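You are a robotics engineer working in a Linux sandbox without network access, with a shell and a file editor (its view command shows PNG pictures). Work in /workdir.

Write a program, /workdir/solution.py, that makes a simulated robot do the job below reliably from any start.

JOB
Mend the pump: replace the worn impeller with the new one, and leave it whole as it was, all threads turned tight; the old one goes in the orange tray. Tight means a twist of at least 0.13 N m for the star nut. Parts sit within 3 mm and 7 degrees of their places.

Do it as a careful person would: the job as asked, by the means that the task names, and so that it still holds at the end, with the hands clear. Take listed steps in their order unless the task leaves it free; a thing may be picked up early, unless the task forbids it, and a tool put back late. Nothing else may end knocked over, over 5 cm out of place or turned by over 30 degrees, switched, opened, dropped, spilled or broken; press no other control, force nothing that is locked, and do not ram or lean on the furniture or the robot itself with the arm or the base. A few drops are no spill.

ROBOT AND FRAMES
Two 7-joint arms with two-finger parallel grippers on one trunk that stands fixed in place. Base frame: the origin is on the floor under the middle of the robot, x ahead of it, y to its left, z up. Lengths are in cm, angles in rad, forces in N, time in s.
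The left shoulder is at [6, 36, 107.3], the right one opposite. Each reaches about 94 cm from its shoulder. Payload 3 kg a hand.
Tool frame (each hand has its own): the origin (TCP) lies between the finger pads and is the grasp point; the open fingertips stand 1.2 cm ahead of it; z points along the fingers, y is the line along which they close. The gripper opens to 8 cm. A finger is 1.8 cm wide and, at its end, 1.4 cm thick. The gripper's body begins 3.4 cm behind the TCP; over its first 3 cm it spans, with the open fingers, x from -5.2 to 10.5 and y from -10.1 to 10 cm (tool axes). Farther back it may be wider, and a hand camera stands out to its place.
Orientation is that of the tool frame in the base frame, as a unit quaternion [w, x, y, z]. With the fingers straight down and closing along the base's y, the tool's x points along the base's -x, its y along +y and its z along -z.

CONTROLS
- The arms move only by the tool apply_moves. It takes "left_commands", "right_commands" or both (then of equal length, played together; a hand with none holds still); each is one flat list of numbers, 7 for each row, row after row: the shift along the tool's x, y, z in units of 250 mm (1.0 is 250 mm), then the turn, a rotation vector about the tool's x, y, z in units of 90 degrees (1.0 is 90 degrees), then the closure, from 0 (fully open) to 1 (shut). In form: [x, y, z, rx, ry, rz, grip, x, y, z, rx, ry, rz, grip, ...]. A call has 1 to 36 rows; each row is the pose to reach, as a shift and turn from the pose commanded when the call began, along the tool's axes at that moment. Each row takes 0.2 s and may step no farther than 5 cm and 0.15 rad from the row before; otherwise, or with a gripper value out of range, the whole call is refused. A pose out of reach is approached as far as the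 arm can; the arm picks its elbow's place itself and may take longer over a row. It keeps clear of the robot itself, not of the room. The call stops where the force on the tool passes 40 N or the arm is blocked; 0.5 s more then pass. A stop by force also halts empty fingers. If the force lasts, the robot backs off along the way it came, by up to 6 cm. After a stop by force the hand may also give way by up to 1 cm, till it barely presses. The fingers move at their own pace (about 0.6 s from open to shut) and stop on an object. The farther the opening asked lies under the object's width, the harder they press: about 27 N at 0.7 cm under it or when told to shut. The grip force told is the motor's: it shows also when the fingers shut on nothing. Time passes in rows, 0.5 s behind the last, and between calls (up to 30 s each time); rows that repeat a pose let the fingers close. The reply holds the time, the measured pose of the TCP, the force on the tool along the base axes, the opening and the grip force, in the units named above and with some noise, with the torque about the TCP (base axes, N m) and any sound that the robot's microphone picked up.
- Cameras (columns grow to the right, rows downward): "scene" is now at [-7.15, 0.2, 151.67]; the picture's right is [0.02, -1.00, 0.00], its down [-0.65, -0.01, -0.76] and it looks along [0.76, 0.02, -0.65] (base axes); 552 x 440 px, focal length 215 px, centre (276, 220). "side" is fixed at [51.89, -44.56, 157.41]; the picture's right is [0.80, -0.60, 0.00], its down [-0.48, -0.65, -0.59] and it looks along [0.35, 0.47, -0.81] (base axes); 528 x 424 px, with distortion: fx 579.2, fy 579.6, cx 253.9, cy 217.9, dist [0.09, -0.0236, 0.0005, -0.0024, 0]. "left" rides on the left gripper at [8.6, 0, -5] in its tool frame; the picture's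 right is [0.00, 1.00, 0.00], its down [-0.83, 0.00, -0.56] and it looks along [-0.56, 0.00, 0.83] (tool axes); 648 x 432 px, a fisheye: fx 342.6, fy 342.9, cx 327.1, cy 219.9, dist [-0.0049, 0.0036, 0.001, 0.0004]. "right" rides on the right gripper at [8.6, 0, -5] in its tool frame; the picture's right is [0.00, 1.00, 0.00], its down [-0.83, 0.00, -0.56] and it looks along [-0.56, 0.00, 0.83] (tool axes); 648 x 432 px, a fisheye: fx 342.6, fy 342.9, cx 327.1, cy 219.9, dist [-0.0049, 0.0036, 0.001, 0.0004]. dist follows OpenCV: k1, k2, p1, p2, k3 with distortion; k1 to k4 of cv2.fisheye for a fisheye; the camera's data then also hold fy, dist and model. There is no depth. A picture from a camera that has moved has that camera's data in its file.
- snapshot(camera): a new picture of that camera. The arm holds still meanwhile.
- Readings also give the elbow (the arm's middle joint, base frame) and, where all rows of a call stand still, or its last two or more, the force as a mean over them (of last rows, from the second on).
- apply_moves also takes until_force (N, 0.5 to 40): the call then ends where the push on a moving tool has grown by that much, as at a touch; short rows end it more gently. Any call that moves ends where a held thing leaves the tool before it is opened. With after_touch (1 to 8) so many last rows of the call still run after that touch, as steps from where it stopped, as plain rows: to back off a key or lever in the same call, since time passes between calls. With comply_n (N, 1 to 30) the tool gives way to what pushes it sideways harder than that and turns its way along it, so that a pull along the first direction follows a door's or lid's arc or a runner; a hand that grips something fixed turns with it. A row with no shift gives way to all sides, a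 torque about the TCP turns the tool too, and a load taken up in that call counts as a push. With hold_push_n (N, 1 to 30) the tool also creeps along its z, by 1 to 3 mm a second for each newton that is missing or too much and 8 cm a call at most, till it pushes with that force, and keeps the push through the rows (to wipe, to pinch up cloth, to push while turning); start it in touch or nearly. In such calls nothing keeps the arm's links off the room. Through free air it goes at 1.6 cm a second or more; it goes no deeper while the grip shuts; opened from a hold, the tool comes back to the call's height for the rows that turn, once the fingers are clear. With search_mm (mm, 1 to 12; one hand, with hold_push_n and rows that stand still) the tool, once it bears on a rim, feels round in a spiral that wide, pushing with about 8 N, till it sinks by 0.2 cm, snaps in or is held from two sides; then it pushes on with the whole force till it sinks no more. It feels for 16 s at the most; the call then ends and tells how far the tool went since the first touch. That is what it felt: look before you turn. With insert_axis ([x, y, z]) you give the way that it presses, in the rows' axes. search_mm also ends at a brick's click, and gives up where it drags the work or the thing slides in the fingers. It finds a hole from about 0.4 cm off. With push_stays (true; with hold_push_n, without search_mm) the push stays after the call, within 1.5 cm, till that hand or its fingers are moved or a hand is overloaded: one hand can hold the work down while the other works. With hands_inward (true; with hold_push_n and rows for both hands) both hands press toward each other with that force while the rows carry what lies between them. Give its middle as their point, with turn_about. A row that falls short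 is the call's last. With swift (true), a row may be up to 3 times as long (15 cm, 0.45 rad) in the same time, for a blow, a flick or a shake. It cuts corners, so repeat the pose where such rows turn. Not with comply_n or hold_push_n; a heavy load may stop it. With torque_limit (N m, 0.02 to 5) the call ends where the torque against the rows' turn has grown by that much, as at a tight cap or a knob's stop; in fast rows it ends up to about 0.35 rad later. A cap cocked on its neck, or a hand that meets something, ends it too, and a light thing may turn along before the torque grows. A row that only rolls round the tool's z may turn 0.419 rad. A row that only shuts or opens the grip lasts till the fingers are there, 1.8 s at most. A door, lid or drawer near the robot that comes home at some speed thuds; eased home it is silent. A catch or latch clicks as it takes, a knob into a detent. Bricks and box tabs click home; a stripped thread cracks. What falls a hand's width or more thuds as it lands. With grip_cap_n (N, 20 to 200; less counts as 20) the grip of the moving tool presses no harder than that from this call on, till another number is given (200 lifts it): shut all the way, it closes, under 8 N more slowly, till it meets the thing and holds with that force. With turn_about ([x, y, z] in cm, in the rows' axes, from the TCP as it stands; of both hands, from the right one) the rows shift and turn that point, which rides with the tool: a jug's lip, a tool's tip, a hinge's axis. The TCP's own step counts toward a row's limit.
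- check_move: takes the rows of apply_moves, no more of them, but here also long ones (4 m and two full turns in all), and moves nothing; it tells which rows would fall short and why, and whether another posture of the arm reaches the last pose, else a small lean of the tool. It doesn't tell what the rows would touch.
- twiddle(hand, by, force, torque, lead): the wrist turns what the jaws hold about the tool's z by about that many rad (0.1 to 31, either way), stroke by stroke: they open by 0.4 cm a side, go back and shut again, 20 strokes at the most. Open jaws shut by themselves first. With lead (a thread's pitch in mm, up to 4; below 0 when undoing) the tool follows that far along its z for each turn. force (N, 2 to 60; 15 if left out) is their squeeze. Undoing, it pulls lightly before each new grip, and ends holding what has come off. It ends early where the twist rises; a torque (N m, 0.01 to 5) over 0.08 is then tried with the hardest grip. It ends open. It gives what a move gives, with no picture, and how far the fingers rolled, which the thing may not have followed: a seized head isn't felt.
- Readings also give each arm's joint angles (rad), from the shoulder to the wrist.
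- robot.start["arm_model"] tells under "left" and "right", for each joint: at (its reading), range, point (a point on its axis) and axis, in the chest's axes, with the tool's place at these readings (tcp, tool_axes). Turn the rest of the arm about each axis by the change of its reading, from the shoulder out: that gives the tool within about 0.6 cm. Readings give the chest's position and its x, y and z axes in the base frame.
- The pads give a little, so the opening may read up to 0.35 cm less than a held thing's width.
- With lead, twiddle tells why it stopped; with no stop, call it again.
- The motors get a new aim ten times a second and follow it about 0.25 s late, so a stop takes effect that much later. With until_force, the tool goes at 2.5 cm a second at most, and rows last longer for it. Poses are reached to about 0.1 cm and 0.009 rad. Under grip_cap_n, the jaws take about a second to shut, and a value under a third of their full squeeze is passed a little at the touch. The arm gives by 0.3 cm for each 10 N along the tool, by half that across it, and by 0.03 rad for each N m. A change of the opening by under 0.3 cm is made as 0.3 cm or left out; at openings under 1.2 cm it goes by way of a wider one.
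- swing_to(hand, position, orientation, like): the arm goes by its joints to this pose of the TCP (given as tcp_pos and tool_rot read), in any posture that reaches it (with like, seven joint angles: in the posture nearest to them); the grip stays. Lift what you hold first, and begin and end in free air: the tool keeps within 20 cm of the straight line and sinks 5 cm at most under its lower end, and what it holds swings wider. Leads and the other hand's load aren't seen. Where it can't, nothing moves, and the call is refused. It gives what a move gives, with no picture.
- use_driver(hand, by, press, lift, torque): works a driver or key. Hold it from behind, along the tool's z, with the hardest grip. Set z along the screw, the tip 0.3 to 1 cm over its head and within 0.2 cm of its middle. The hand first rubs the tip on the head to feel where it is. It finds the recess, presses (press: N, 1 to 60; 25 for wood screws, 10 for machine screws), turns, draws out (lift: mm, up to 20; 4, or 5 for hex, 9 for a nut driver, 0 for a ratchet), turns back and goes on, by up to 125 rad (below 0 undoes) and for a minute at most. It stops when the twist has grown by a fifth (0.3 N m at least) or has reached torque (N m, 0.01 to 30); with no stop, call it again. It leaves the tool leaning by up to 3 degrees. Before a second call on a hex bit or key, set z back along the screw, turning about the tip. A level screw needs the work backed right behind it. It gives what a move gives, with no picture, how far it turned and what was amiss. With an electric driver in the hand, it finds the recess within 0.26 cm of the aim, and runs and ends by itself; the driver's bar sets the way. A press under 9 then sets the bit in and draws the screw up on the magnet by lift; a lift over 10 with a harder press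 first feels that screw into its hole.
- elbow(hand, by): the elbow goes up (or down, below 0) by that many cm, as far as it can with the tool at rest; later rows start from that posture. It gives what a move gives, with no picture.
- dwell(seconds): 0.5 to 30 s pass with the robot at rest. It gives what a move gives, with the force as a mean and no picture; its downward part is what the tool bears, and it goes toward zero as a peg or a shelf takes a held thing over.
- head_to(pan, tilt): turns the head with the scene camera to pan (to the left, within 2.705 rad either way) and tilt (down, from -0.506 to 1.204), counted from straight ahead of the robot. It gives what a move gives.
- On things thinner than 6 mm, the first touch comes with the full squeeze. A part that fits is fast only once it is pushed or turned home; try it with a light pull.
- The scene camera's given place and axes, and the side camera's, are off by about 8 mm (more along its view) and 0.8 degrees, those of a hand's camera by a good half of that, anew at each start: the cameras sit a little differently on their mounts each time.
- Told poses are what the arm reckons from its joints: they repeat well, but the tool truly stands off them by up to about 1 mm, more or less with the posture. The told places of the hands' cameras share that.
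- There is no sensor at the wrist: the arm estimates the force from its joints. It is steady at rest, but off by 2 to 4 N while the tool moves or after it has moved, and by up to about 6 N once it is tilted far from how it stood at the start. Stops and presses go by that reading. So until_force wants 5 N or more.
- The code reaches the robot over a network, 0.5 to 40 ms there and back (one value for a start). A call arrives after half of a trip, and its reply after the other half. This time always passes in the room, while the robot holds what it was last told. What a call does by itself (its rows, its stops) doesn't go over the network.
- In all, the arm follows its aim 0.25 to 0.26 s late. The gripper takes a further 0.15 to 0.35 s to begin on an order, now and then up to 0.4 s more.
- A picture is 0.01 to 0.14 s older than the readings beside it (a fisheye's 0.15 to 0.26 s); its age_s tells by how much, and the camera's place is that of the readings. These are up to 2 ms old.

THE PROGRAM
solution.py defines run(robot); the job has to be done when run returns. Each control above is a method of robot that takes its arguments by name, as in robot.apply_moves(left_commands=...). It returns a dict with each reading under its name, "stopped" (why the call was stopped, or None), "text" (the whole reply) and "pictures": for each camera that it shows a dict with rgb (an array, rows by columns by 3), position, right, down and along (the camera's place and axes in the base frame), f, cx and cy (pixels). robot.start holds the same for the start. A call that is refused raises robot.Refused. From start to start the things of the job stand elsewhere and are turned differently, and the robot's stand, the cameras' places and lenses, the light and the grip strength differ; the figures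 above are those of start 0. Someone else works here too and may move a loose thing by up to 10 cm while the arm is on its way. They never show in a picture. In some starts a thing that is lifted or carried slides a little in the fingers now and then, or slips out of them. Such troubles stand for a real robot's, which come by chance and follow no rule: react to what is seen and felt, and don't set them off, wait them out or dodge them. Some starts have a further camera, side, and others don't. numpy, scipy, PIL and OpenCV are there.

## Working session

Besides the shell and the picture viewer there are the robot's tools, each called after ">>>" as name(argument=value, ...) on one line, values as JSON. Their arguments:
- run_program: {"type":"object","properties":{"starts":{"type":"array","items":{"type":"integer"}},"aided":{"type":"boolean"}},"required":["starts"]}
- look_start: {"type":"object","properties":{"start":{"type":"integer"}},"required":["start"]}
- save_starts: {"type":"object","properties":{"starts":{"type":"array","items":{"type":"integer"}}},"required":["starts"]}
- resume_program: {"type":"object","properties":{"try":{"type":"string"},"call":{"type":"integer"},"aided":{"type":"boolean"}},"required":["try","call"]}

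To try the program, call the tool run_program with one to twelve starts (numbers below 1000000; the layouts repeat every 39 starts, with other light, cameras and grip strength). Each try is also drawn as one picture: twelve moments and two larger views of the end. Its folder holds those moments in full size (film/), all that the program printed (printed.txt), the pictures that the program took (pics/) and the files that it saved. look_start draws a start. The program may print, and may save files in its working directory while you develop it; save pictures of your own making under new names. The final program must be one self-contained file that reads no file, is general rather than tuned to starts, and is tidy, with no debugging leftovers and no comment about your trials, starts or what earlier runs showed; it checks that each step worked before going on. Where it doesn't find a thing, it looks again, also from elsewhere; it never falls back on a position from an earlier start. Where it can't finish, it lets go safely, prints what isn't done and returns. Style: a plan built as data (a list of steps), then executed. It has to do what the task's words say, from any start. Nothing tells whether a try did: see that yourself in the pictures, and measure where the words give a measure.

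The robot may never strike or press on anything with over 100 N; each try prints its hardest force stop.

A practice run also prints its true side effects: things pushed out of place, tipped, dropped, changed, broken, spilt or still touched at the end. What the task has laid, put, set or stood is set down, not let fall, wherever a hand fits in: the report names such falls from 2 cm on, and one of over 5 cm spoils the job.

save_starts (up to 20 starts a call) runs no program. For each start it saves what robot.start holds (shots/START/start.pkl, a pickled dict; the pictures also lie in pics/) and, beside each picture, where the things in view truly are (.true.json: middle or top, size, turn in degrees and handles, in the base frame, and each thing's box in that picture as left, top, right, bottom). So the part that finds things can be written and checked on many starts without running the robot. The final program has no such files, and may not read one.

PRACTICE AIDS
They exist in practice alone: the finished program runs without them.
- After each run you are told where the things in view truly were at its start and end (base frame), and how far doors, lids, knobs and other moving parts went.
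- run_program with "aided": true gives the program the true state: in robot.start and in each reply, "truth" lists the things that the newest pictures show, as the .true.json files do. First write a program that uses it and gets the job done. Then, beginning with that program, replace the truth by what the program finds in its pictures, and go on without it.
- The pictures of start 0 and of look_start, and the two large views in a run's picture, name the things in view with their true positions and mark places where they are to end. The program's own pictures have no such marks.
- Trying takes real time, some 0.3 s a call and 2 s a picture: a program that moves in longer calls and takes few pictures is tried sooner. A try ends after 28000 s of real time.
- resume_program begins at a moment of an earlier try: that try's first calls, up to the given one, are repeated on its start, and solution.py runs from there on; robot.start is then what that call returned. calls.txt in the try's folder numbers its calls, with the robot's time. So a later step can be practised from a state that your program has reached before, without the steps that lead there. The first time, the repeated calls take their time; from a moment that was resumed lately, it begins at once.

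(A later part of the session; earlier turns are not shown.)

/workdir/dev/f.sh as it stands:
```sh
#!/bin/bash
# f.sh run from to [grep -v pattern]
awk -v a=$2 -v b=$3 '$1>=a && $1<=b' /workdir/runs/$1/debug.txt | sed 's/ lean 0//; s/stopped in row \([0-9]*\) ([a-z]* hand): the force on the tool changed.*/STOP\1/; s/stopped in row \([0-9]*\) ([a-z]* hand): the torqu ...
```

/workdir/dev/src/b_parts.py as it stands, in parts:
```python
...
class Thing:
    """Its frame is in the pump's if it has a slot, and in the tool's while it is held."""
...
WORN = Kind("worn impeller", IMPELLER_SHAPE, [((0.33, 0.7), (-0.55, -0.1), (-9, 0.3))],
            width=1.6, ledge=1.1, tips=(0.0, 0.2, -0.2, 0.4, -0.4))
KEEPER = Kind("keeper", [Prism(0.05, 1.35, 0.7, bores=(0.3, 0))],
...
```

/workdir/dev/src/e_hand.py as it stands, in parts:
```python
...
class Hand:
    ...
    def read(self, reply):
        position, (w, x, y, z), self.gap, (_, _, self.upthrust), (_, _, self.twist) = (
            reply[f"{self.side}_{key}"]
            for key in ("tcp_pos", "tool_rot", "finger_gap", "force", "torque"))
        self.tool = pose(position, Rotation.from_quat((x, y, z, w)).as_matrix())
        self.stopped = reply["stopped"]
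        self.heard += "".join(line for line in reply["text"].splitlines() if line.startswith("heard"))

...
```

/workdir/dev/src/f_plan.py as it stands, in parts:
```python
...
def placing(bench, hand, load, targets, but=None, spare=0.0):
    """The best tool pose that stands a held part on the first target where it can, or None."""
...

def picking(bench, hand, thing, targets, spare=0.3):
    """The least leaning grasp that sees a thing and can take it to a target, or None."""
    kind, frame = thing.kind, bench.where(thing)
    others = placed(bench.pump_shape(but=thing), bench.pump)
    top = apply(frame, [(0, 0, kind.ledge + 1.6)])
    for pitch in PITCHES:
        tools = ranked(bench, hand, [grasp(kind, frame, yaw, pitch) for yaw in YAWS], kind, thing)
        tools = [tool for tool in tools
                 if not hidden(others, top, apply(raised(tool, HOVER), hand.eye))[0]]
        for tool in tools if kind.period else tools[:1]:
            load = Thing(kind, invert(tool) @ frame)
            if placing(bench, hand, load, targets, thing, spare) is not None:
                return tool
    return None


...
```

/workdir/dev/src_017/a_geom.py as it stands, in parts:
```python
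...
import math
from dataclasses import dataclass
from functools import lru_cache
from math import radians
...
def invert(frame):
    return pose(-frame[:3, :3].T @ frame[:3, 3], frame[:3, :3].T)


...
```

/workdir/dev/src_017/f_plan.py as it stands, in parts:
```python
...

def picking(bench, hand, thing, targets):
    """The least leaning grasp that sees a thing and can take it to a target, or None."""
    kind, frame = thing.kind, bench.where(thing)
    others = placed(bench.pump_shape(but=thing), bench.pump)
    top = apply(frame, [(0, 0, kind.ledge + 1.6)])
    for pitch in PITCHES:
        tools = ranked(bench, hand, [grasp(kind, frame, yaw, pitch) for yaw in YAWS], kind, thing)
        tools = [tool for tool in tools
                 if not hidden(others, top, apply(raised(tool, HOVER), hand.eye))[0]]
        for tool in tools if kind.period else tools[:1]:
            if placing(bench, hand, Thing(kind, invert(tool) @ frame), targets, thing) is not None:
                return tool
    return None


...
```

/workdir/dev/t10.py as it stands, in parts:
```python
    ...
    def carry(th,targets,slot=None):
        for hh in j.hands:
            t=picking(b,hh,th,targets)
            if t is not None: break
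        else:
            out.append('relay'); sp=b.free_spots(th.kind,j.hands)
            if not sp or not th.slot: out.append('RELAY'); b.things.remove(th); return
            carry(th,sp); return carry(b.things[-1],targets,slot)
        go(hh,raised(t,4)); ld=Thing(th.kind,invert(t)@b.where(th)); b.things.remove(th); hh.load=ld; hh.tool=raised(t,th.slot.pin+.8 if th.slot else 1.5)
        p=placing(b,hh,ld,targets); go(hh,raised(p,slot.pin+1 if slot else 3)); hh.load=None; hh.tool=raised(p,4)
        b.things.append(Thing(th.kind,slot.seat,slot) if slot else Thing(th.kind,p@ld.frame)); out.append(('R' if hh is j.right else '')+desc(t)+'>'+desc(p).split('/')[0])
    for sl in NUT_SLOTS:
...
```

```bash
cd /workdir; cat > dev/ed.py <<'EOF'
def sub(f,a,b,n=1):
    p='/workdir/dev/src/'+f; s=open(p).read()
    assert s.count(a)==n,(f,a,s.count(a)); open(p,'w').write(s.replace(a,b))
def between(f,a,b,new):
    p='/workdir/dev/src/'+f; s=open(p).read()
    i=s.index(a); j=s.index(b,i); open(p,'w').write(s[:i]+new+s[j:])
EOF
python3 - <<'EOF'
exec(open('/workdir/dev/ed.py').read())
sub('b_parts.py','tips=(0.0, 0.2, -0.2, 0.4, -0.4)','tips=np.radians((0, 11, -11, 22, -22))')
sub('a_geom.py','import dataclass\n','import dataclass, replace\n')
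sub('f_plan.py','''def picking(bench, hand, thing, targets, spare=0.3):
    """The least leaning grasp that sees a thing and can take it to a target, or None."""
''','''def picking(bench, hand, thing, targets):
    """The least leaning grasp that sees a thing and can take it to a target, or None.

    Some reach and some tipping are kept in reserve for when the target is seen from close by.
    """
''')
sub('f_plan.py','''        for tool in tools if kind.period else tools[:1]:
            load = Thing(kind, invert(tool) @ frame)
            if placing(bench, hand, load, targets, thing, spare) is not None:
''','''        wary = replace(kind, tips=[tip for tip in kind.tips if abs(tip) <= abs(pitch)])
        for tool in tools if kind.period else tools[:1]:
            load = Thing(wary, invert(tool) @ frame)
            if placing(bench, hand, load, targets, thing, spare=0.3) is not None:
''')
EOF
sed -i "s/+desc(t)+'>'+desc(p).split('\/')\[0\])/+desc(t)+'>'+(desc(p) if th.kind is WORN else desc(p).split('\/')[0]))/" dev/t10.py
dev/build.sh; (python3 dev/t10.py $(seq 0 19) > /tmp/a.txt &  python3 dev/t10.py $(seq 20 38) > /tmp/b.txt; wait); cat /tmp/a.txt /tmp/b.txt | sed 's/ \[-72.* T / T /' | cut -c1-120
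```

```text
1506 solution.py
0 T R-0/11>10/11 | -0/0>-0 -20/0>-20 -10/0>-10 -40/0>30 -20/0>-30 -20/11>-20 10s
[[-4, 11], [-10, 9], [-5, 15], [2, 21], [-13, 5]]
1 T -0/11>-20/11 | -30/0>0 -10/0>-10 -0/0>-0 -40/0>30 30/0>-30 -10/0>-10 6s
2 T -0/11>-30/22 | -20/0>-0 -10/0>-20 -10/0>-10 -50/0>30 20/0>-30 -20/0>-20 7s
3 T -0/11>-20/22 | -20/11>0 -10/11>-20 -10/11>-10 -50/0>30 -20/0>-30 -20/22>-10 9s
4 T -0/11>-30/22 | -30/0>0 -20/0>-20 -10/0>-10 -40/0>30 30/0>-30 -20/0>-20 8s
5 T -0/11>-20/22 | -20/0>-0 -10/0>-10 -0/0>-0 -50/0>30 -20/0>-30 -10/11>-10 8s
6 T -0/11>-20/22 | -10/0>-0 -10/0>-20 -10/0>-10 -50/0>30 20/0>-30 -20/0>-20 7s
7 T -0/11>-40/22 | -70/0>-0 -10/0>-20 -10/0>-10 -50/0>30 20/0>-30 -20/0>-20 8s
8 T -0/11>-40/22 | -40/0>-0 -10/0>-20 -10/0>-10 -50/0>30 20/0>-30 -20/0>-20 9s
9 T -0/11>-30/11 | -30/0>0 -10/0>-10 -0/0>-0 -40/0>30 30/0>-30 -10/0>-10 7s
10 T -0/11>-20/22 | -30/0>0 -20/0>-20 -10/0>-10 -40/0>30 30/0>-30 -20/0>-20 7s
11 T -110/-22>160/-33 | -20/0>-0 -20/0>-20 -10/0>-10 -70/0>-100 -20/0>-30 -20/11>-20 8s
12 T -120/-22>150/-33 | -30/11>-0 -20/11>-20 -10/11>-10 -50/0>30 -20/0>-30 -20/22>-10 8s
13 T -0/11>-30/11 | -30/0>0 -10/0>-20 -10/0>-10 -50/0>30 20/0>-30 -20/0>-20 8s
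14 T -110/-22>160/-33 | -30/0>0 -20/0>-20 -10/0>-10 -50/0>-100 -80/0>-30 -20/11>-20 7s
15 T -0/11>-20/11 | -20/0>-0 -10/0>-10 -0/0>-0 -50/0>30 20/0>-30 -20/0>-20 8s
16 T -0/11>-40/22 | -60/0>0 -10/0>-20 -10/0>-10 -50/0>30 20/0>-30 -20/0>-20 7s
17 T -60/22>-20/33 | -30/11>-0 -20/11>-20 -10/11>-10 -40/0>30 -10/0>-30 -20/22>-10 9s
18 T -120/-22>150/-44 | -40/27>-50 -30/0>-30 -20/0>-20 -40/0>30 30/0>-30 -20/22>-10 7s
19 T -0/11>-30/11 | -30/0>0 -10/0>-20 -10/0>-10 -50/0>30 20/0>-30 -20/0>-20 6s
20 T -0/11>-30/22 | -30/0>0 -10/0>-20 -10/0>-10 -50/0>30 20/0>-30 -20/0>-20 7s
21 T -60/22>-30/33 | -30/0>0 10/0>-20 -20/0>-20 -50/0>-100 -20/0>-30 -40/22>-10 7s
22 T -60/22>-20/33 | -20/11>0 -20/0>-20 -10/0>-10 -40/0>30 30/0>-30 -20/11>-20 7s
23 T -60/22>-10/33 | -50/11>-0 -20/0>-20 -0/0>-0 -40/0>30 -10/0>-30 -20/11>-20 8s
24 T -0/11>-40/22 | -30/0>0 -10/0>-20 -10/0>-10 -50/0>30 20/0>-30 -20/0>-20 7s
25 T relay -0/11>10/11 R20/11>20/22 | -30/11>-0 -0/11>-20 -10/11>-10 -50/0>30 -20/0>-30 -10/22>-10 11s
[[-1, 11], [-7, 11], [-2, 15], [-8, 20], [-11, 8]]
26 T -60/22>-40/33 | -40/11>0 10/0>-20 -20/0>-20 -50/0>-100 -20/0>-30 -50/11>-20 8s
27 T -0/11>-30/22 | -30/0>0 -10/0>-10 -0/0>-0 -50/0>30 -20/0>-30 -10/11>-10 7s
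28 T -120/-22>140/-44 | -20/0>-0 -20/0>-20 -10/0>-10 -60/0>-100 -30/0>-30 -20/22>-10 8s
29 T -0/11>-40/22 | -40/0>-0 -10/0>-20 -10/0>-10 -50/0>30 20/0>-30 -20/0>-20 6s
30 T R-0/11>10/11 | -60/0>0 10/0>-20 -20/0>-20 -20/0>30 -20/0>-30 -20/22>-10 9s
31 T -0/11>-20/11 | -30/0>0 -10/0>-10 -0/0>-0 -40/0>30 30/0>-30 -10/0>-10 8s
32 T -0/11>-20/22 | -0/0>-0 -20/0>-20 -10/0>-10 -40/0>30 30/0>-30 -20/0>-20 7s
33 T -0/11>-20/22 | -20/0>-0 10/0>-10 -0/0>-0 -50/0>30 -20/0>-30 -20/11>-20 7s
34 T -0/11>-40/22 | -40/0>-0 -10/0>-20 -10/0>-10 -50/0>30 20/0>-30 -20/0>-20 8s
35 T R-0/11>10/11 | -60/0>0 10/0>-20 -20/0>-20 -50/0>-100 -20/0>-30 -40/22>-10 8s
36 T -110/-22>160/-33 | -20/0>-0 -20/0>-20 -10/0>-10 -50/0>30 10/0>-30 -20/11>-20 8s
37 T -110/-22>160/-33 | -40/0>-0 -20/0>-20 -10/0>-10 -50/0>-100 -20/0>-30 -60/11>-20 7s
38 T -0/11>-20/11 | -40/0>-0 -0/0>-10 -0/0>-0 -50/0>30 20/0>-30 -20/0>-10 6s
```

>>> run_program(starts=[56,57,42,41,46,51,60,50,67,62], aided=true)

```text
start 56: the program ran to its end; ended at 1275 s after 557 calls; force stops 0; side effects: none; picture: runs/018_start56/film.png
truly, at the start (base frame, cm): new impeller middle [69.7, -8.3, 76.1], turned -131.0 degrees; pump housing middle [81.5, 11.0, 82.0], turned -90.0 degrees; impeller keeper middle [82.0, 11.0, 82.4], turned -90.0 degrees; star nut middle [86.2, 11.0, 83.1], turned -90.0 degrees; star nut middle [79.6, 14.4, 83.1], turned -90.0 degrees; star nut middle [79.6, 7.5, 83.1], turned -90.0 degrees; pump scrap top [87.7, 0.6, 75.5], turned -3.0 degrees; drain pump motor middle [82.1, 11.0, 79.2], turned -90.0 degrees; orange tray middle [87.7, 0.6, 76.3], turned -3.0 degrees; pump job board middle [79.5, 11.0, 75.5], turned -90.0 degrees
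truly, at the end (base frame, cm): new impeller middle [82.1, 11.0, 80.7], turned -97.0 degrees; pump housing middle [81.6, 11.0, 82.0], turned -91.0 degrees; impeller keeper middle [82.1, 11.0, 82.4], turned -127.0 degrees; star nut middle [79.7, 14.4, 83.1], turned 168.0 degrees; star nut middle [86.3, 10.9, 83.1], turned -38.0 degrees; star nut middle [79.6, 7.6, 83.1], turned 62.0 degrees; worn impeller middle [85.1, -0.6, 76.5], turned -52.0 degrees; pump scrap top [87.8, 0.6, 75.5], turned -3.0 degrees
562 press on the keeper   trouble: the keeper is not where it was
1074 screw on star nut 3   trouble: the nut has not gone down
end t=1275 real=2798 cpu=96 rss=199

start 57: the program ran to its end; ended at 1099 s after 441 calls; force stops 0; side effects: none; picture: runs/018_start57/film.png
truly, at the start (base frame, cm): new impeller middle [71.6, -18.8, 76.1], turned -134.0 degrees; pump housing middle [76.5, 1.0, 82.0], turned -90.0 degrees; star nut middle [81.2, 1.0, 83.1], turned -90.0 degrees; star nut middle [74.6, 4.4, 83.1], turned -90.0 degrees; star nut middle [74.6, -2.5, 83.1], turned -90.0 degrees; pump scrap top [83.0, -14.0, 75.5], turned 132.0 degrees; drain pump motor middle [77.1, 1.0, 79.2], turned -90.0 degrees; pump job board middle [74.5, 1.0, 75.5], turned -90.0 degrees
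truly, at the end (base frame, cm): new impeller middle [77.0, 0.9, 80.7], turned -144.0 degrees; pump housing middle [76.6, 0.9, 82.0], turned -91.0 degrees; impeller keeper middle [77.0, 0.9, 82.4], turned -93.0 degrees; star nut middle [74.6, 4.4, 83.1], turned 151.0 degrees; star nut middle [81.2, 0.9, 83.1], turned 65.0 degrees; star nut middle [74.6, -2.5, 83.1], turned -81.0 degrees; worn impeller middle [81.2, -12.3, 76.5], turned -174.0 degrees; pump scrap top [83.0, -14.1, 75.5], turned 132.0 degrees
172 take off star nut 1   trouble: the star nut has slipped out of the fingers
end t=1100 real=2468 cpu=94 rss=207

start 42: the program ran to its end; ended at 1251 s after 563 calls; force stops 0; side effects: none; picture: runs/018_start42/film.png
truly, at the start (base frame, cm): new impeller middle [68.7, 10.6, 76.1], turned -138.0 degrees; pump housing middle [81.5, 11.0, 82.0], turned -90.0 degrees; star nut middle [86.2, 11.0, 83.1], turned -90.0 degrees; star nut middle [79.6, 14.4, 83.1], turned -90.0 degrees; star nut middle [79.6, 7.6, 83.1], turned -90.0 degrees; pump scrap top [85.8, -1.5, 75.5], turned -67.0 degrees; orange tray middle [85.8, -1.5, 76.3], turned -67.0 degrees; drain pump motor middle [82.1, 11.0, 79.2], turned -90.0 degrees; pump job board middle [79.5, 11.0, 75.5], turned -90.0 degrees
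truly, at the end (base frame, cm): new impeller middle [81.9, 11.1, 80.7], turned -114.0 degrees; pump housing middle [81.5, 11.1, 82.0], turned -91.0 degrees; impeller keeper middle [81.9, 11.1, 82.4], turned -94.0 degrees; star nut middle [86.1, 11.0, 83.1], turned 137.0 degrees; star nut middle [79.6, 14.5, 83.1], turned -51.0 degrees; star nut middle [79.5, 7.6, 83.1], turned -88.0 degrees; worn impeller middle [83.4, 0.3, 76.5], turned -107.0 degrees; pump scrap top [85.7, -1.4, 75.5], turned -67.0 degrees
1074 screw on star nut 3   trouble: the nut has not gone down
end t=1251 real=2859 cpu=92 rss=193

start 41: the program ran to its end; ended at 1144 s after 507 calls; force stops 0; side effects: none; picture: runs/018_start41/film.png
truly, at the start (base frame, cm): new impeller middle [67.3, -1.2, 76.1], turned -179.0 degrees; pump housing middle [76.5, 11.0, 82.0], turned -90.0 degrees; star nut middle [81.2, 11.0, 83.1], turned -90.0 degrees; star nut middle [74.6, 14.4, 83.1], turned -90.0 degrees; star nut middle [74.6, 7.5, 83.1], turned -90.0 degrees; pump scrap top [81.7, -4.3, 75.5], turned -55.0 degrees; drain pump motor middle [77.1, 11.0, 79.2], turned -90.0 degrees; pump job board middle [74.5, 11.0, 75.5], turned -90.0 degrees; orange tray middle [81.7, -4.3, 76.3], turned -55.0 degrees
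truly, at the end (base frame, cm): new impeller middle [77.1, 11.0, 80.7], turned -151.0 degrees; pump housing middle [76.6, 10.9, 82.0], turned -91.0 degrees; impeller keeper middle [77.1, 10.9, 82.4], turned -96.0 degrees; star nut middle [81.3, 10.9, 83.1], turned -65.0 degrees; star nut middle [74.7, 14.4, 83.1], turned -68.0 degrees; star nut middle [74.6, 7.5, 83.1], turned 60.0 degrees; worn impeller middle [81.6, -4.2, 76.5], turned -119.0 degrees; pump scrap top [81.8, -4.4, 75.5], turned -55.0 degrees
422 take off star nut 3   trouble: the star nut has slipped out of the fingers
end t=1144 real=2518 cpu=86 rss=206

start 46: the program ran to its end; ended at 1107 s after 474 calls; force stops 0; side effects: none; picture: runs/018_start46/film.png
truly, at the start (base frame, cm): new impeller middle [71.2, 2.3, 76.1], turned 99.0 degrees; pump housing middle [76.5, 11.0, 82.0], turned -90.0 degrees; star nut middle [81.2, 11.0, 83.1], turned -90.0 degrees; star nut middle [74.6, 14.4, 83.1], turned -90.0 degrees; star nut middle [74.6, 7.6, 83.1], turned -90.0 degrees; pump scrap top [81.5, -8.5, 75.5], turned -90.0 degrees; drain pump motor middle [77.1, 11.0, 79.2], turned -90.0 degrees; pump job board middle [74.5, 11.0, 75.5], turned -90.0 degrees
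truly, at the end (base frame, cm): new impeller middle [77.0, 11.1, 80.7], turned 174.0 degrees; pump housing middle [76.5, 11.1, 82.0], turned -90.0 degrees; impeller keeper middle [77.0, 11.0, 82.4], turned -95.0 degrees; star nut middle [81.2, 11.0, 83.1], turned -21.0 degrees; star nut middle [74.6, 14.5, 83.1], turned -115.0 degrees; star nut middle [74.5, 7.6, 83.1], turned 60.0 degrees; worn impeller middle [80.0, -6.2, 76.5], turned -130.0 degrees; pump scrap top [81.5, -8.4, 75.5], turned -90.0 degrees
end t=1107 real=2468 cpu=85 rss=206

start 51: the program ran to its end; ended at 1096 s after 452 calls; force stops 0; side effects: none; picture: runs/018_start51/film.png
truly, at the start (base frame, cm): new impeller middle [71.5, -1.2, 76.1], turned 100.0 degrees; pump housing middle [81.5, 11.0, 82.0], turned -90.0 degrees; star nut middle [86.2, 11.0, 83.1], turned -90.0 degrees; star nut middle [79.6, 14.4, 83.1], turned -90.0 degrees; star nut middle [79.6, 7.5, 83.1], turned -90.0 degrees; pump scrap top [87.1, -4.4, 75.5], turned 10.0 degrees
truly, at the end (base frame, cm): new impeller middle [82.0, 10.9, 80.7], turned 129.0 degrees; pump housing middle [81.5, 10.9, 82.0], turned -90.0 degrees; impeller keeper middle [82.0, 10.9, 82.4], turned -93.0 degrees; star nut middle [86.2, 10.9, 83.1], turned 99.0 degrees; star nut middle [79.6, 14.4, 83.1], turned -82.0 degrees; star nut middle [79.5, 7.5, 83.1], turned -93.0 degrees; worn impeller middle [84.4, -3.5, 76.5], turned -179.0 degrees; pump scrap top [87.1, -4.5, 75.5], turned 10.0 degrees
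end t=1096 real=2579 cpu=88 rss=206

start 60: the program ran to its end; ended at 1176 s after 498 calls; force stops 0; side effects: none; picture: runs/018_start60/film.png
truly, at the start (base frame, cm): new impeller middle [63.5, -7.9, 76.1], turned -101.0 degrees; pump housing middle [76.5, 1.0, 82.0], turned -90.0 degrees; star nut middle [81.2, 1.0, 83.1], turned -90.0 degrees; star nut middle [74.6, 4.4, 83.1], turned -90.0 degrees; star nut middle [74.6, -2.5, 83.1], turned -90.0 degrees; pump scrap top [80.6, -12.6, 75.5], turned 39.0 degrees; orange tray middle [80.6, -12.6, 76.3], turned 39.0 degrees; drain pump motor middle [77.1, 1.0, 79.2], turned -90.0 degrees
truly, at the end (base frame, cm): new impeller middle [76.9, 1.0, 80.7], turned -65.0 degrees; pump housing middle [76.5, 1.0, 82.0], turned -91.0 degrees; impeller keeper middle [76.9, 1.0, 82.4], turned -103.0 degrees; star nut middle [81.1, 0.9, 83.1], turned -112.0 degrees; star nut middle [74.6, 4.4, 83.1], turned -64.0 degrees; star nut middle [74.5, -2.5, 83.1], turned -71.0 degrees; worn impeller middle [79.5, -11.5, 76.5], turned -60.0 degrees; pump scrap top [80.5, -12.6, 75.5], turned 39.0 degrees
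end t=1176 real=2715 cpu=88 rss=204

start 50: the program ran to its end; ended at 1174 s after 526 calls; force stops 0; side effects: none; picture: runs/018_start50/film.png
truly, at the start (base frame, cm): new impeller middle [73.4, 17.1, 76.1], turned 110.0 degrees; pump housing middle [76.5, 6.0, 82.0], turned -90.0 degrees; star nut middle [81.2, 6.0, 83.1], turned -90.0 degrees; star nut middle [74.6, 9.4, 83.1], turned -90.0 degrees; star nut middle [74.6, 2.5, 83.1], turned -90.0 degrees; pump scrap top [81.5, -13.5, 75.5], turned -90.0 degrees; orange tray middle [81.5, -13.5, 76.3], turned -90.0 degrees; drain pump motor middle [77.1, 6.0, 79.2], turned -90.0 degrees; pump job board middle [74.5, 6.0, 75.5], turned -90.0 degrees
truly, at the end (base frame, cm): new impeller middle [77.1, 5.9, 80.7], turned 133.0 degrees; pump housing middle [76.6, 5.9, 82.0], turned -91.0 degrees; impeller keeper middle [77.1, 5.9, 82.4], turned -94.0 degrees; star nut middle [81.3, 5.8, 83.1], turned -33.0 degrees; star nut middle [74.7, 9.4, 83.1], turned -92.0 degrees; star nut middle [74.6, 2.5, 83.1], turned -70.0 degrees; worn impeller middle [79.8, -11.4, 76.5], turned 160.0 degrees; pump scrap top [81.5, -13.6, 75.5], turned -90.0 degrees
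500 put the worn impeller in the tray   trouble: the fingers missed the worn impeller
end t=1174 real=2697 cpu=91 rss=205

start 67: the program ran to its end; ended at 972 s after 472 calls; force stops 0; side effects: none; picture: runs/018_start67/film.png
truly, at the start (base frame, cm): new impeller middle [71.9, 13.1, 76.1], turned -99.0 degrees; pump housing middle [76.5, 1.0, 82.0], turned -90.0 degrees; star nut middle [81.2, 1.0, 83.1], turned -90.0 degrees; star nut middle [74.6, 4.4, 83.1], turned -90.0 degrees; star nut middle [74.6, -2.4, 83.1], turned -90.0 degrees; pump scrap top [80.8, -15.3, 75.5], turned -108.0 degrees; orange tray middle [80.8, -15.3, 76.3], turned -108.0 degrees; drain pump motor middle [77.1, 1.0, 79.2], turned -90.0 degrees; pump job board middle [74.5, 1.0, 75.5], turned -90.0 degrees
truly, at the end (base frame, cm): new impeller middle [77.0, 1.0, 80.7], turned -78.0 degrees; pump housing middle [76.5, 1.5, 82.2], turned -97.0 degrees; impeller keeper middle [77.0, 1.0, 82.4], turned -92.0 degrees; star nut middle [80.7, 15.9, 75.8], turned -155.0 degrees; star nut middle [65.6, 9.9, 75.8], turned -98.0 degrees; star nut middle [76.0, 9.9, 75.8], turned 5.0 degrees; worn impeller middle [78.9, -14.5, 76.5], turned 178.0 degrees; pump scrap top [80.7, -15.3, 75.5], turned -108.0 degrees; drain pump motor middle [77.1, 1.0, 79.2], turned -90.0 degrees; pump job board middle [74.4, 1.0, 75.5], turned -90.0 degrees; orange tray middle [80.7, -15.3, 76.3], turned -108.0 degrees; drain pump leaflet middle [107.6, -2.4, 87.3], turned -91.0 degrees
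517 put the worn impeller in the tray   trouble: the worn impeller does not come off
541 put the worn impeller in the tray   trouble: the fingers missed the worn impeller
567 put the worn impeller in the tray   trouble: the worn impeller does not come off
592 put the worn impeller in the tray   trouble: the fingers missed the worn impeller
616 put the worn impeller in the tray   trouble: the fingers missed the worn impeller
738 put on the housing   trouble: the housing has slipped out of the fingers
776 put on the housing   trouble: the pump does not look as it should
795 screw on star nut 1   trouble: the pump does not look as it should
830 screw on star nut 1   trouble: the pump does not look as it should
864 screw on star nut 1   trouble: the pump does not look as it should
898 screw on star nut 1   trouble: the pump does not look as it should
932 screw on star nut 1   trouble: the pump does not look as it should
967 screw on star nut 1   trouble: the pump does not look as it should
967 screw on star nut 1 Not done: screw on star nut 1; screw on star nut 2; screw on star nut 3; tighten star nut 1; tighten star nut 2; tighten star nut 3; check the work
972 screw on star nut 1   trouble: the star nut has slipped out of the fingers
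end t=972 real=2212 cpu=92 rss=205

start 62: the program ran to its end; ended at 1106 s after 468 calls; force stops 0; side effects: none; picture: runs/018_start62/film.png
truly, at the start (base frame, cm): new impeller middle [78.5, 2.9, 76.1], turned 91.0 degrees; pump housing middle [81.5, 16.0, 82.0], turned -90.0 degrees; impeller keeper middle [82.0, 16.0, 82.4], turned -90.0 degrees; star nut middle [86.2, 16.0, 83.1], turned -90.0 degrees; star nut middle [79.6, 19.4, 83.1], turned -90.0 degrees; star nut middle [79.6, 12.5, 83.1], turned -90.0 degrees; pump scrap top [88.4, 4.5, 75.5], turned 91.0 degrees; drain pump motor middle [82.1, 16.0, 79.2], turned -90.0 degrees; pump job board middle [79.5, 16.0, 75.5], turned -90.0 degrees
truly, at the end (base frame, cm): new impeller middle [82.0, 16.0, 80.7], turned 144.0 degrees; pump housing middle [81.5, 16.0, 82.0], turned -91.0 degrees; impeller keeper middle [82.0, 16.0, 82.4], turned -95.0 degrees; star nut middle [86.2, 15.9, 83.1], turned -13.0 degrees; star nut middle [79.6, 19.4, 83.1], turned -79.0 degrees; star nut middle [79.5, 12.6, 83.1], turned 46.0 degrees; worn impeller middle [87.9, 4.5, 76.5], turned -43.0 degrees; pump scrap top [88.4, 4.5, 75.5], turned 91.0 degrees
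end t=1106 real=2531 cpu=85 rss=195
```

```bash
cd /workdir; dev/f.sh 018_start67 498 660 'things' 140 | head -120
```

```text
  498.1   188 l n10 [64.14, 5.36, 76.73] yaw -20 gap 1.27 F [-1.4, 1.5, 0.9] UF6 STOP6
  499.3   189 l n1 [64.15, 5.36, 76.72] yaw -20 gap 2.17 F [-1.1, 0.8, 1.4]  
  500.6   190 l n4 [64.12, 5.45, 80.71] yaw -20 gap 2.17 F [-1.2, 2.1, 1.2]  
  500.6 pic 191
  500.6     fit locate [-0.014, 0.02, -0.0, -0.0] [0.88]
  500.6 ## put the worn impeller in the tray
  503.1   192 l n4 [64.16, 5.46, 85.14] yaw -20 gap 2.17 F [0.1, 1.8, -0.5]  
  507.7   193 l n20 [76.77, 0.88, 86.63] yaw -120 lean 22 gap 2.48 F [-0.4, 0.9, -0.3]  
  508.4   194 l n1 [76.77, 0.88, 86.63] yaw -120 lean 22 gap 2.48 F [-0.4, 0.9, -0.3]  
  508.4 pic 195
  508.4     fit refit_pump [-0.023, -0.011, -0.0, -0.002] [0.81]
  508.4     fit in_its_slot [0.018, -0.0, -0.062, -0.0] [0.63]
  510.8   196 l n3 [76.85, 0.82, 86.98] yaw -120 lean 22 gap 2.48 F [-0.6, 0.0, 1.2]  
  512.9   197 l n8 [76.87, 0.88, 82.98] yaw -120 lean 22 gap 2.48 F [-0.7, 0.4, 0.8] UF8 
  514.1   198 l n3 [76.87, 0.87, 83.01] yaw -120 lean 22 gap 2.48 F [-0.7, 0.5, 0.7]  
  515.0   199 l n1 [76.86, 0.79, 82.99] yaw -120 lean 22 gap 1.48 F [-1.2, 0.1, 1.5]  
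  516.0   200 l n4 [76.8, 0.72, 83.27] yaw -120 lean 22 gap 0.53 F [-2.4, -2.4, 2.5] UF14 STOP2
  516.8   201 l n1 [76.8, 0.72, 83.27] yaw -120 lean 22 gap 0.54 F [-7.0, -1.8, 7.5] UF14 
  516.8 ##   trouble: the worn impeller does not come off
  518.3   202 l n1 [76.8, 0.72, 83.26] yaw -120 lean 22 gap 1.03 F [-2.0, 0.1, 0.7]  
  519.5   203 l n3 [76.94, 0.88, 84.78] yaw -120 lean 22 gap 1.03 F [-1.2, -0.4, -0.4]  
  524.1   204 l n20 [72.0, 0.91, 105.91] yaw 0 gap 8.0 F [-0.6, 1.0, 0.4]  
  525.2   205 l n3 [72.03, 1.0, 106.09] yaw -0 gap 8.0 F [-0.8, 0.8, 0.9]  
  526.0   206 l n1 [72.03, 1.0, 106.09] yaw -0 gap 8.0 F [-0.8, 0.8, 0.9]  
  526.0 pic 207
  531.9   208 l n20 [76.81, 0.8, 87.02] yaw -120 lean 22 gap 2.5 F [-1.4, 1.9, 1.3]  
  532.8   209 l n2 [76.86, 0.77, 86.95] yaw -120 lean 22 gap 2.5 F [-1.6, 1.1, 1.0]  
  533.5   210 l n1 [76.86, 0.77, 86.96] yaw -120 lean 22 gap 2.5 F [-1.7, 1.1, 1.0]  
  533.5 pic 211
  533.5     fit refit_pump [0.022, 0.018, -0.0, 0.001] [0.75]
  533.5     fit in_its_slot [0.014, 0.002, -0.036, -0.0] [0.54]
  536.3   212 l n3 [76.92, 0.88, 87.0] yaw -120 lean 22 gap 2.5 F [-1.1, 1.2, 0.4]  
  538.5   213 l n8 [76.84, 0.86, 83.02] yaw -120 lean 22 gap 2.5 F [-1.7, 0.6, 2.3] UF8 
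  539.6   214 l n3 [76.84, 0.85, 83.04] yaw -120 lean 22 gap 2.5 F [-1.5, 0.8, 1.6]  
  540.8   215 l n1 [76.87, 0.79, 83.22] yaw -120 lean 22 gap 0.54 F [-2.2, 0.4, 4.4]  
  540.8 ##   trouble: the fingers missed the worn impeller
  542.2   216 l n1 [76.85, 0.88, 83.16] yaw -120 lean 22 gap 1.03 F [-3.8, 0.6, 5.1]  
  543.4   217 l n3 [76.8, 0.91, 84.92] yaw -120 lean 22 gap 1.03 F [-3.3, 1.3, 0.1]  
  548.0   218 l n20 [72.13, 0.99, 105.99] yaw 0 gap 8.0 F [-2.5, 1.3, -0.4]  
  549.1   219 l n3 [72.01, 0.97, 106.06] yaw -0 gap 8.0 F [-1.4, 1.6, -0.8]  
  549.9   220 l n1 [72.01, 0.97, 106.06] yaw -0 gap 8.0 F [-1.4, 1.6, -0.8]  
  549.9 pic 221
  556.0   222 l n20 [76.84, 0.82, 86.97] yaw -120 lean 22 gap 2.48 F [-3.1, 0.7, 1.4]  
  557.2   223 l n3 [76.88, 0.87, 87.06] yaw -120 lean 22 gap 2.48 F [-1.9, 0.8, 1.0]  
  557.9   224 l n1 [76.88, 0.87, 87.06] yaw -120 lean 22 gap 2.48 F [-1.9, 0.8, 1.0]  
  557.9 pic 225
  557.9     fit refit_pump [0.003, -0.018, -0.0, 0.001] [0.76]
  557.9     fit in_its_slot [0.004, 0.004, -0.044, -0.0] [0.58]
  560.7   226 l n3 [76.89, 0.84, 86.99] yaw -120 lean 22 gap 2.48 F [-2.6, 0.1, 1.7]  
  562.8   227 l n8 [76.85, 0.83, 83.0] yaw -120 lean 22 gap 2.48 F [-3.1, 0.8, 1.2] UF8 
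  564.0   228 l n3 [76.85, 0.88, 83.04] yaw -120 lean 22 gap 2.48 F [-2.4, 0.3, -1.7]  
  564.9   229 l n1 [76.85, 0.88, 83.03] yaw -120 lean 22 gap 1.48 F [-2.5, 0.2, -1.1]  
  566.2   230 l n4 [76.84, 0.87, 83.77] yaw -120 lean 22 gap 0.54 F [-0.5, 0.5, -7.2] UF14 
  567.4   231 l n3 [76.94, 0.89, 83.31] yaw -120 lean 22 gap 0.54 F [-0.5, -0.3, -0.4] UF14 
  567.4 ##   trouble: the worn impeller does not come off
  568.5   232 l n1 [76.84, 0.88, 83.28] yaw -120 lean 22 gap 1.03 F [-1.6, 0.4, 1.6]  
  569.7   233 l n3 [76.87, 0.9, 85.18] yaw -120 lean 22 gap 1.03 F [-1.2, 0.5, 1.4]  
  574.3   234 l n20 [72.16, 0.93, 105.97] yaw 0 gap 7.96 F [-0.8, 0.4, 1.8]  
  575.4   235 l n3 [72.08, 0.93, 106.02] yaw -0 gap 7.96 F [0.1, 0.3, 1.5]  
  576.1   236 l n1 [72.08, 0.93, 106.01] yaw -0 gap 7.96 F [0.0, 0.4, 1.6]  
  576.1 pic 237
  582.4   238 l n20 [76.87, 0.83, 87.08] yaw -120 lean 22 gap 2.44 F [-2.3, -0.2, 1.3]  
  583.5   239 l n3 [76.9, 0.8, 86.96] yaw -120 lean 22 gap 2.44 F [-1.9, 0.4, 0.8]  
  584.3   240 l n1 [76.9, 0.8, 86.97] yaw -120 lean 22 gap 2.44 F [-1.9, 0.4, 0.8]  
  584.3 pic 241
  584.3     fit refit_pump [0.035, 0.026, -0.0, -0.0] [0.75]
  584.3     fit in_its_slot [0.005, 0.008, -0.488, -0.0] [0.53]
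  587.1   242 l n3 [76.89, 0.91, 87.06] yaw -120 lean 22 gap 2.44 F [-1.1, 0.4, 0.3]  
  589.2   243 l n8 [76.91, 0.78, 83.09] yaw -120 lean 22 gap 2.44 F [-1.7, 0.4, 1.6] UF8 
  590.4   244 l n3 [76.9, 0.93, 83.08] yaw -120 lean 22 gap 2.44 F [-1.9, 0.2, 1.0]  
  591.5   245 l n1 [76.95, 0.91, 83.27] yaw -120 lean 22 gap 0.54 F [-2.0, 0.0, 3.4]  
  591.5 ##   trouble: the fingers missed the worn impeller
  593.0   246 l n1 [76.93, 0.86, 83.17] yaw -120 lean 22 gap 1.03 F [-1.9, 0.4, 2.4]  
  594.2   247 l n3 [76.93, 0.99, 84.98] yaw -120 lean 22 gap 1.03 F [-0.5, 0.4, -0.5]  
  598.7   248 l n20 [72.05, 0.97, 106.01] yaw -0 gap 8.0 F [-1.5, 1.2, 0.2]  
  599.9   249 l n3 [72.06, 1.0, 106.02] yaw -0 gap 8.0 F [-1.2, 1.6, 0.8]  
  600.6   250 l n1 [72.06, 1.0, 106.02] yaw -0 gap 8.0 F [-1.1, 1.5, 0.9]  
  600.6 pic 251
  606.8   252 l n20 [76.85, 0.89, 87.12] yaw -120 lean 22 gap 2.49 F [-1.6, 0.2, 1.6]  
  607.9   253 l n3 [76.95, 0.88, 87.01] yaw -120 lean 22 gap 2.49 F [-2.6, -0.8, 0.5]  
  608.6   254 l n1 [76.95, 0.88, 87.02] yaw -120 lean 22 gap 2.49 F [-2.7, -0.7, 0.5]  
  608.6 pic 255
  608.6     fit refit_pump [-0.029, -0.005, -0.0, -0.001] [0.76]
  608.6     fit in_its_slot [0.003, 0.003, -0.037, -0.0] [0.55]
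  611.2   256 l n3 [76.84, 0.84, 87.01] yaw -120 lean 22 gap 2.49 F [-2.8, 0.2, 1.4]  
  613.4   257 l n8 [76.82, 0.9, 82.99] yaw -120 lean 22 gap 2.49 F [-1.4, 0.8, 1.2] UF8 
  614.5   258 l n3 [76.95, 0.91, 83.06] yaw -120 lean 22 gap 2.49 F [-1.3, -0.1, 0.9]  
  615.7   259 l n1 [76.92, 0.84, 83.3] yaw -120 lean 22 gap 0.54 F [-2.9, -0.3, 3.9]  
  615.7 ##   trouble: the fingers missed the worn impeller
  616.8   260 l n1 [76.92, 0.81, 83.16] yaw -120 lean 22 gap 1.03 F [-2.7, 0.4, 4.5]  
  618.0   261 l n3 [76.9, 0.85, 85.05] yaw -120 lean 22 gap 1.03 F [-2.6, 0.4, 0.7]  
  622.6   262 l n20 [72.06, 1.04, 105.96] yaw 0 gap 8.0 F [-0.7, 0.4, 0.4]  
  623.8   263 l n3 [72.09, 0.96, 105.98] yaw -0 gap 8.0 F [-1.0, 1.0, 1.3]  
  624.5   264 l n1 [72.09, 0.96, 105.98] yaw -0 gap 8.0 F [-0.9, 1.1, 1.3]  
  624.5 pic 265
  630.2   266 l n20 [76.74, 0.89, 87.01] yaw -120 lean 22 gap 2.44 F [-0.5, 0.7, 1.5]  
  631.4   267 l n3 [76.91, 0.91, 87.07] yaw -120 lean 22 gap 2.44 F [-1.5, -0.7, 0.3]  
  632.1   268 l n1 [76.9, 0.91, 87.06] yaw -120 lean 22 gap 2.44 F [-1.6, -0.7, 0.3]  
  632.1 pic 269
  632.1     fit refit_pump [0.032, 0.001, -0.0, 0.001] [0.77]
  632.1     fit in_its_slot [-0.004, 0.01, -0.066, -0.0] [0.6]
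  634.4   270 l n3 [76.89, 0.9, 86.94] yaw -120 lean 22 gap 2.44 F [-1.8, -0.9, 0.2]  
  636.5   271 l n8 [76.94, 0.86, 82.99] yaw -120 lean 22 gap 2.44 F [-1.3, -0.3, 0.9] UF8 
  637.6   272 l n3 [76.92, 0.85, 82.96] yaw -120 lean 22 gap 2.44 F [-1.8, -1.4, 1.8]  
  638.6   273 l n1 [76.92, 0.85, 82.96] yaw -120 lean 22 gap 1.5 F [-1.9, -1.4, 2.0]  
  639.9   274 l n4 [76.93, 0.83, 83.98] yaw -120 lean 22 gap 1.5 F [-1.0, -1.1, 0.7] UF14 
  642.1   275 l n8 [76.88, 0.88, 86.32] yaw -120 lean 22 gap 1.5 F [-1.8, 0.3, -0.1] UF14 
  643.2   276 l n3 [76.88, 0.88, 86.31] yaw -120 lean 22 gap 1.5 F [-1.6, 0.3, 0.0]  
  648.1   277 l n20 [79.66, -12.63, 82.03] yaw 150 lean 45 gap 1.5 F [-3.4, 0.6, 0.9]  
  648.1 pic 278
  648.1     fit measure_load [0.048, 0.049, 0.217, -0.0, 0.002, -0.014] [0.5]
  648.1     fit locate [-0.025, -0.044, -0.0, 0.007] [0.88]
  650.5   279 l n6 [78.48, -14.21, 82.04] yaw 140 lean 44 gap 1.5 F [-2.8, -0.3, 1.3]  
  650.5 pic 280
  650.5     fit measure_load [-0.096, 0.022, 0.145, -0.0, -0.004, -0.005] [0.7]
  650.5     fit locate [-0.066, -0.045, -0.0, 0.0] [0.71]
  652.3   281 l n3 [78.45, -14.15, 82.27] yaw 140 lean 44 gap 1.5 F [-3.8, -1.1, 0.7]  
  654.1   282 l n6 [78.44, -14.15, 79.72] yaw 140 lean 45 gap 1.5 F [-3.1, -1.1, 1.0] UF6 
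  656.4   283 l n10 [78.57, -14.12, 79.1] yaw 140 lean 45 gap 1.5 F [-2.4, -0.2, -0.4] UF6 STOP9
  657.5   284 l n1 [78.46, -14.16, 79.12] yaw 140 lean 45 gap 2.5 F [-2.5, -0.4, 0.0]  
```

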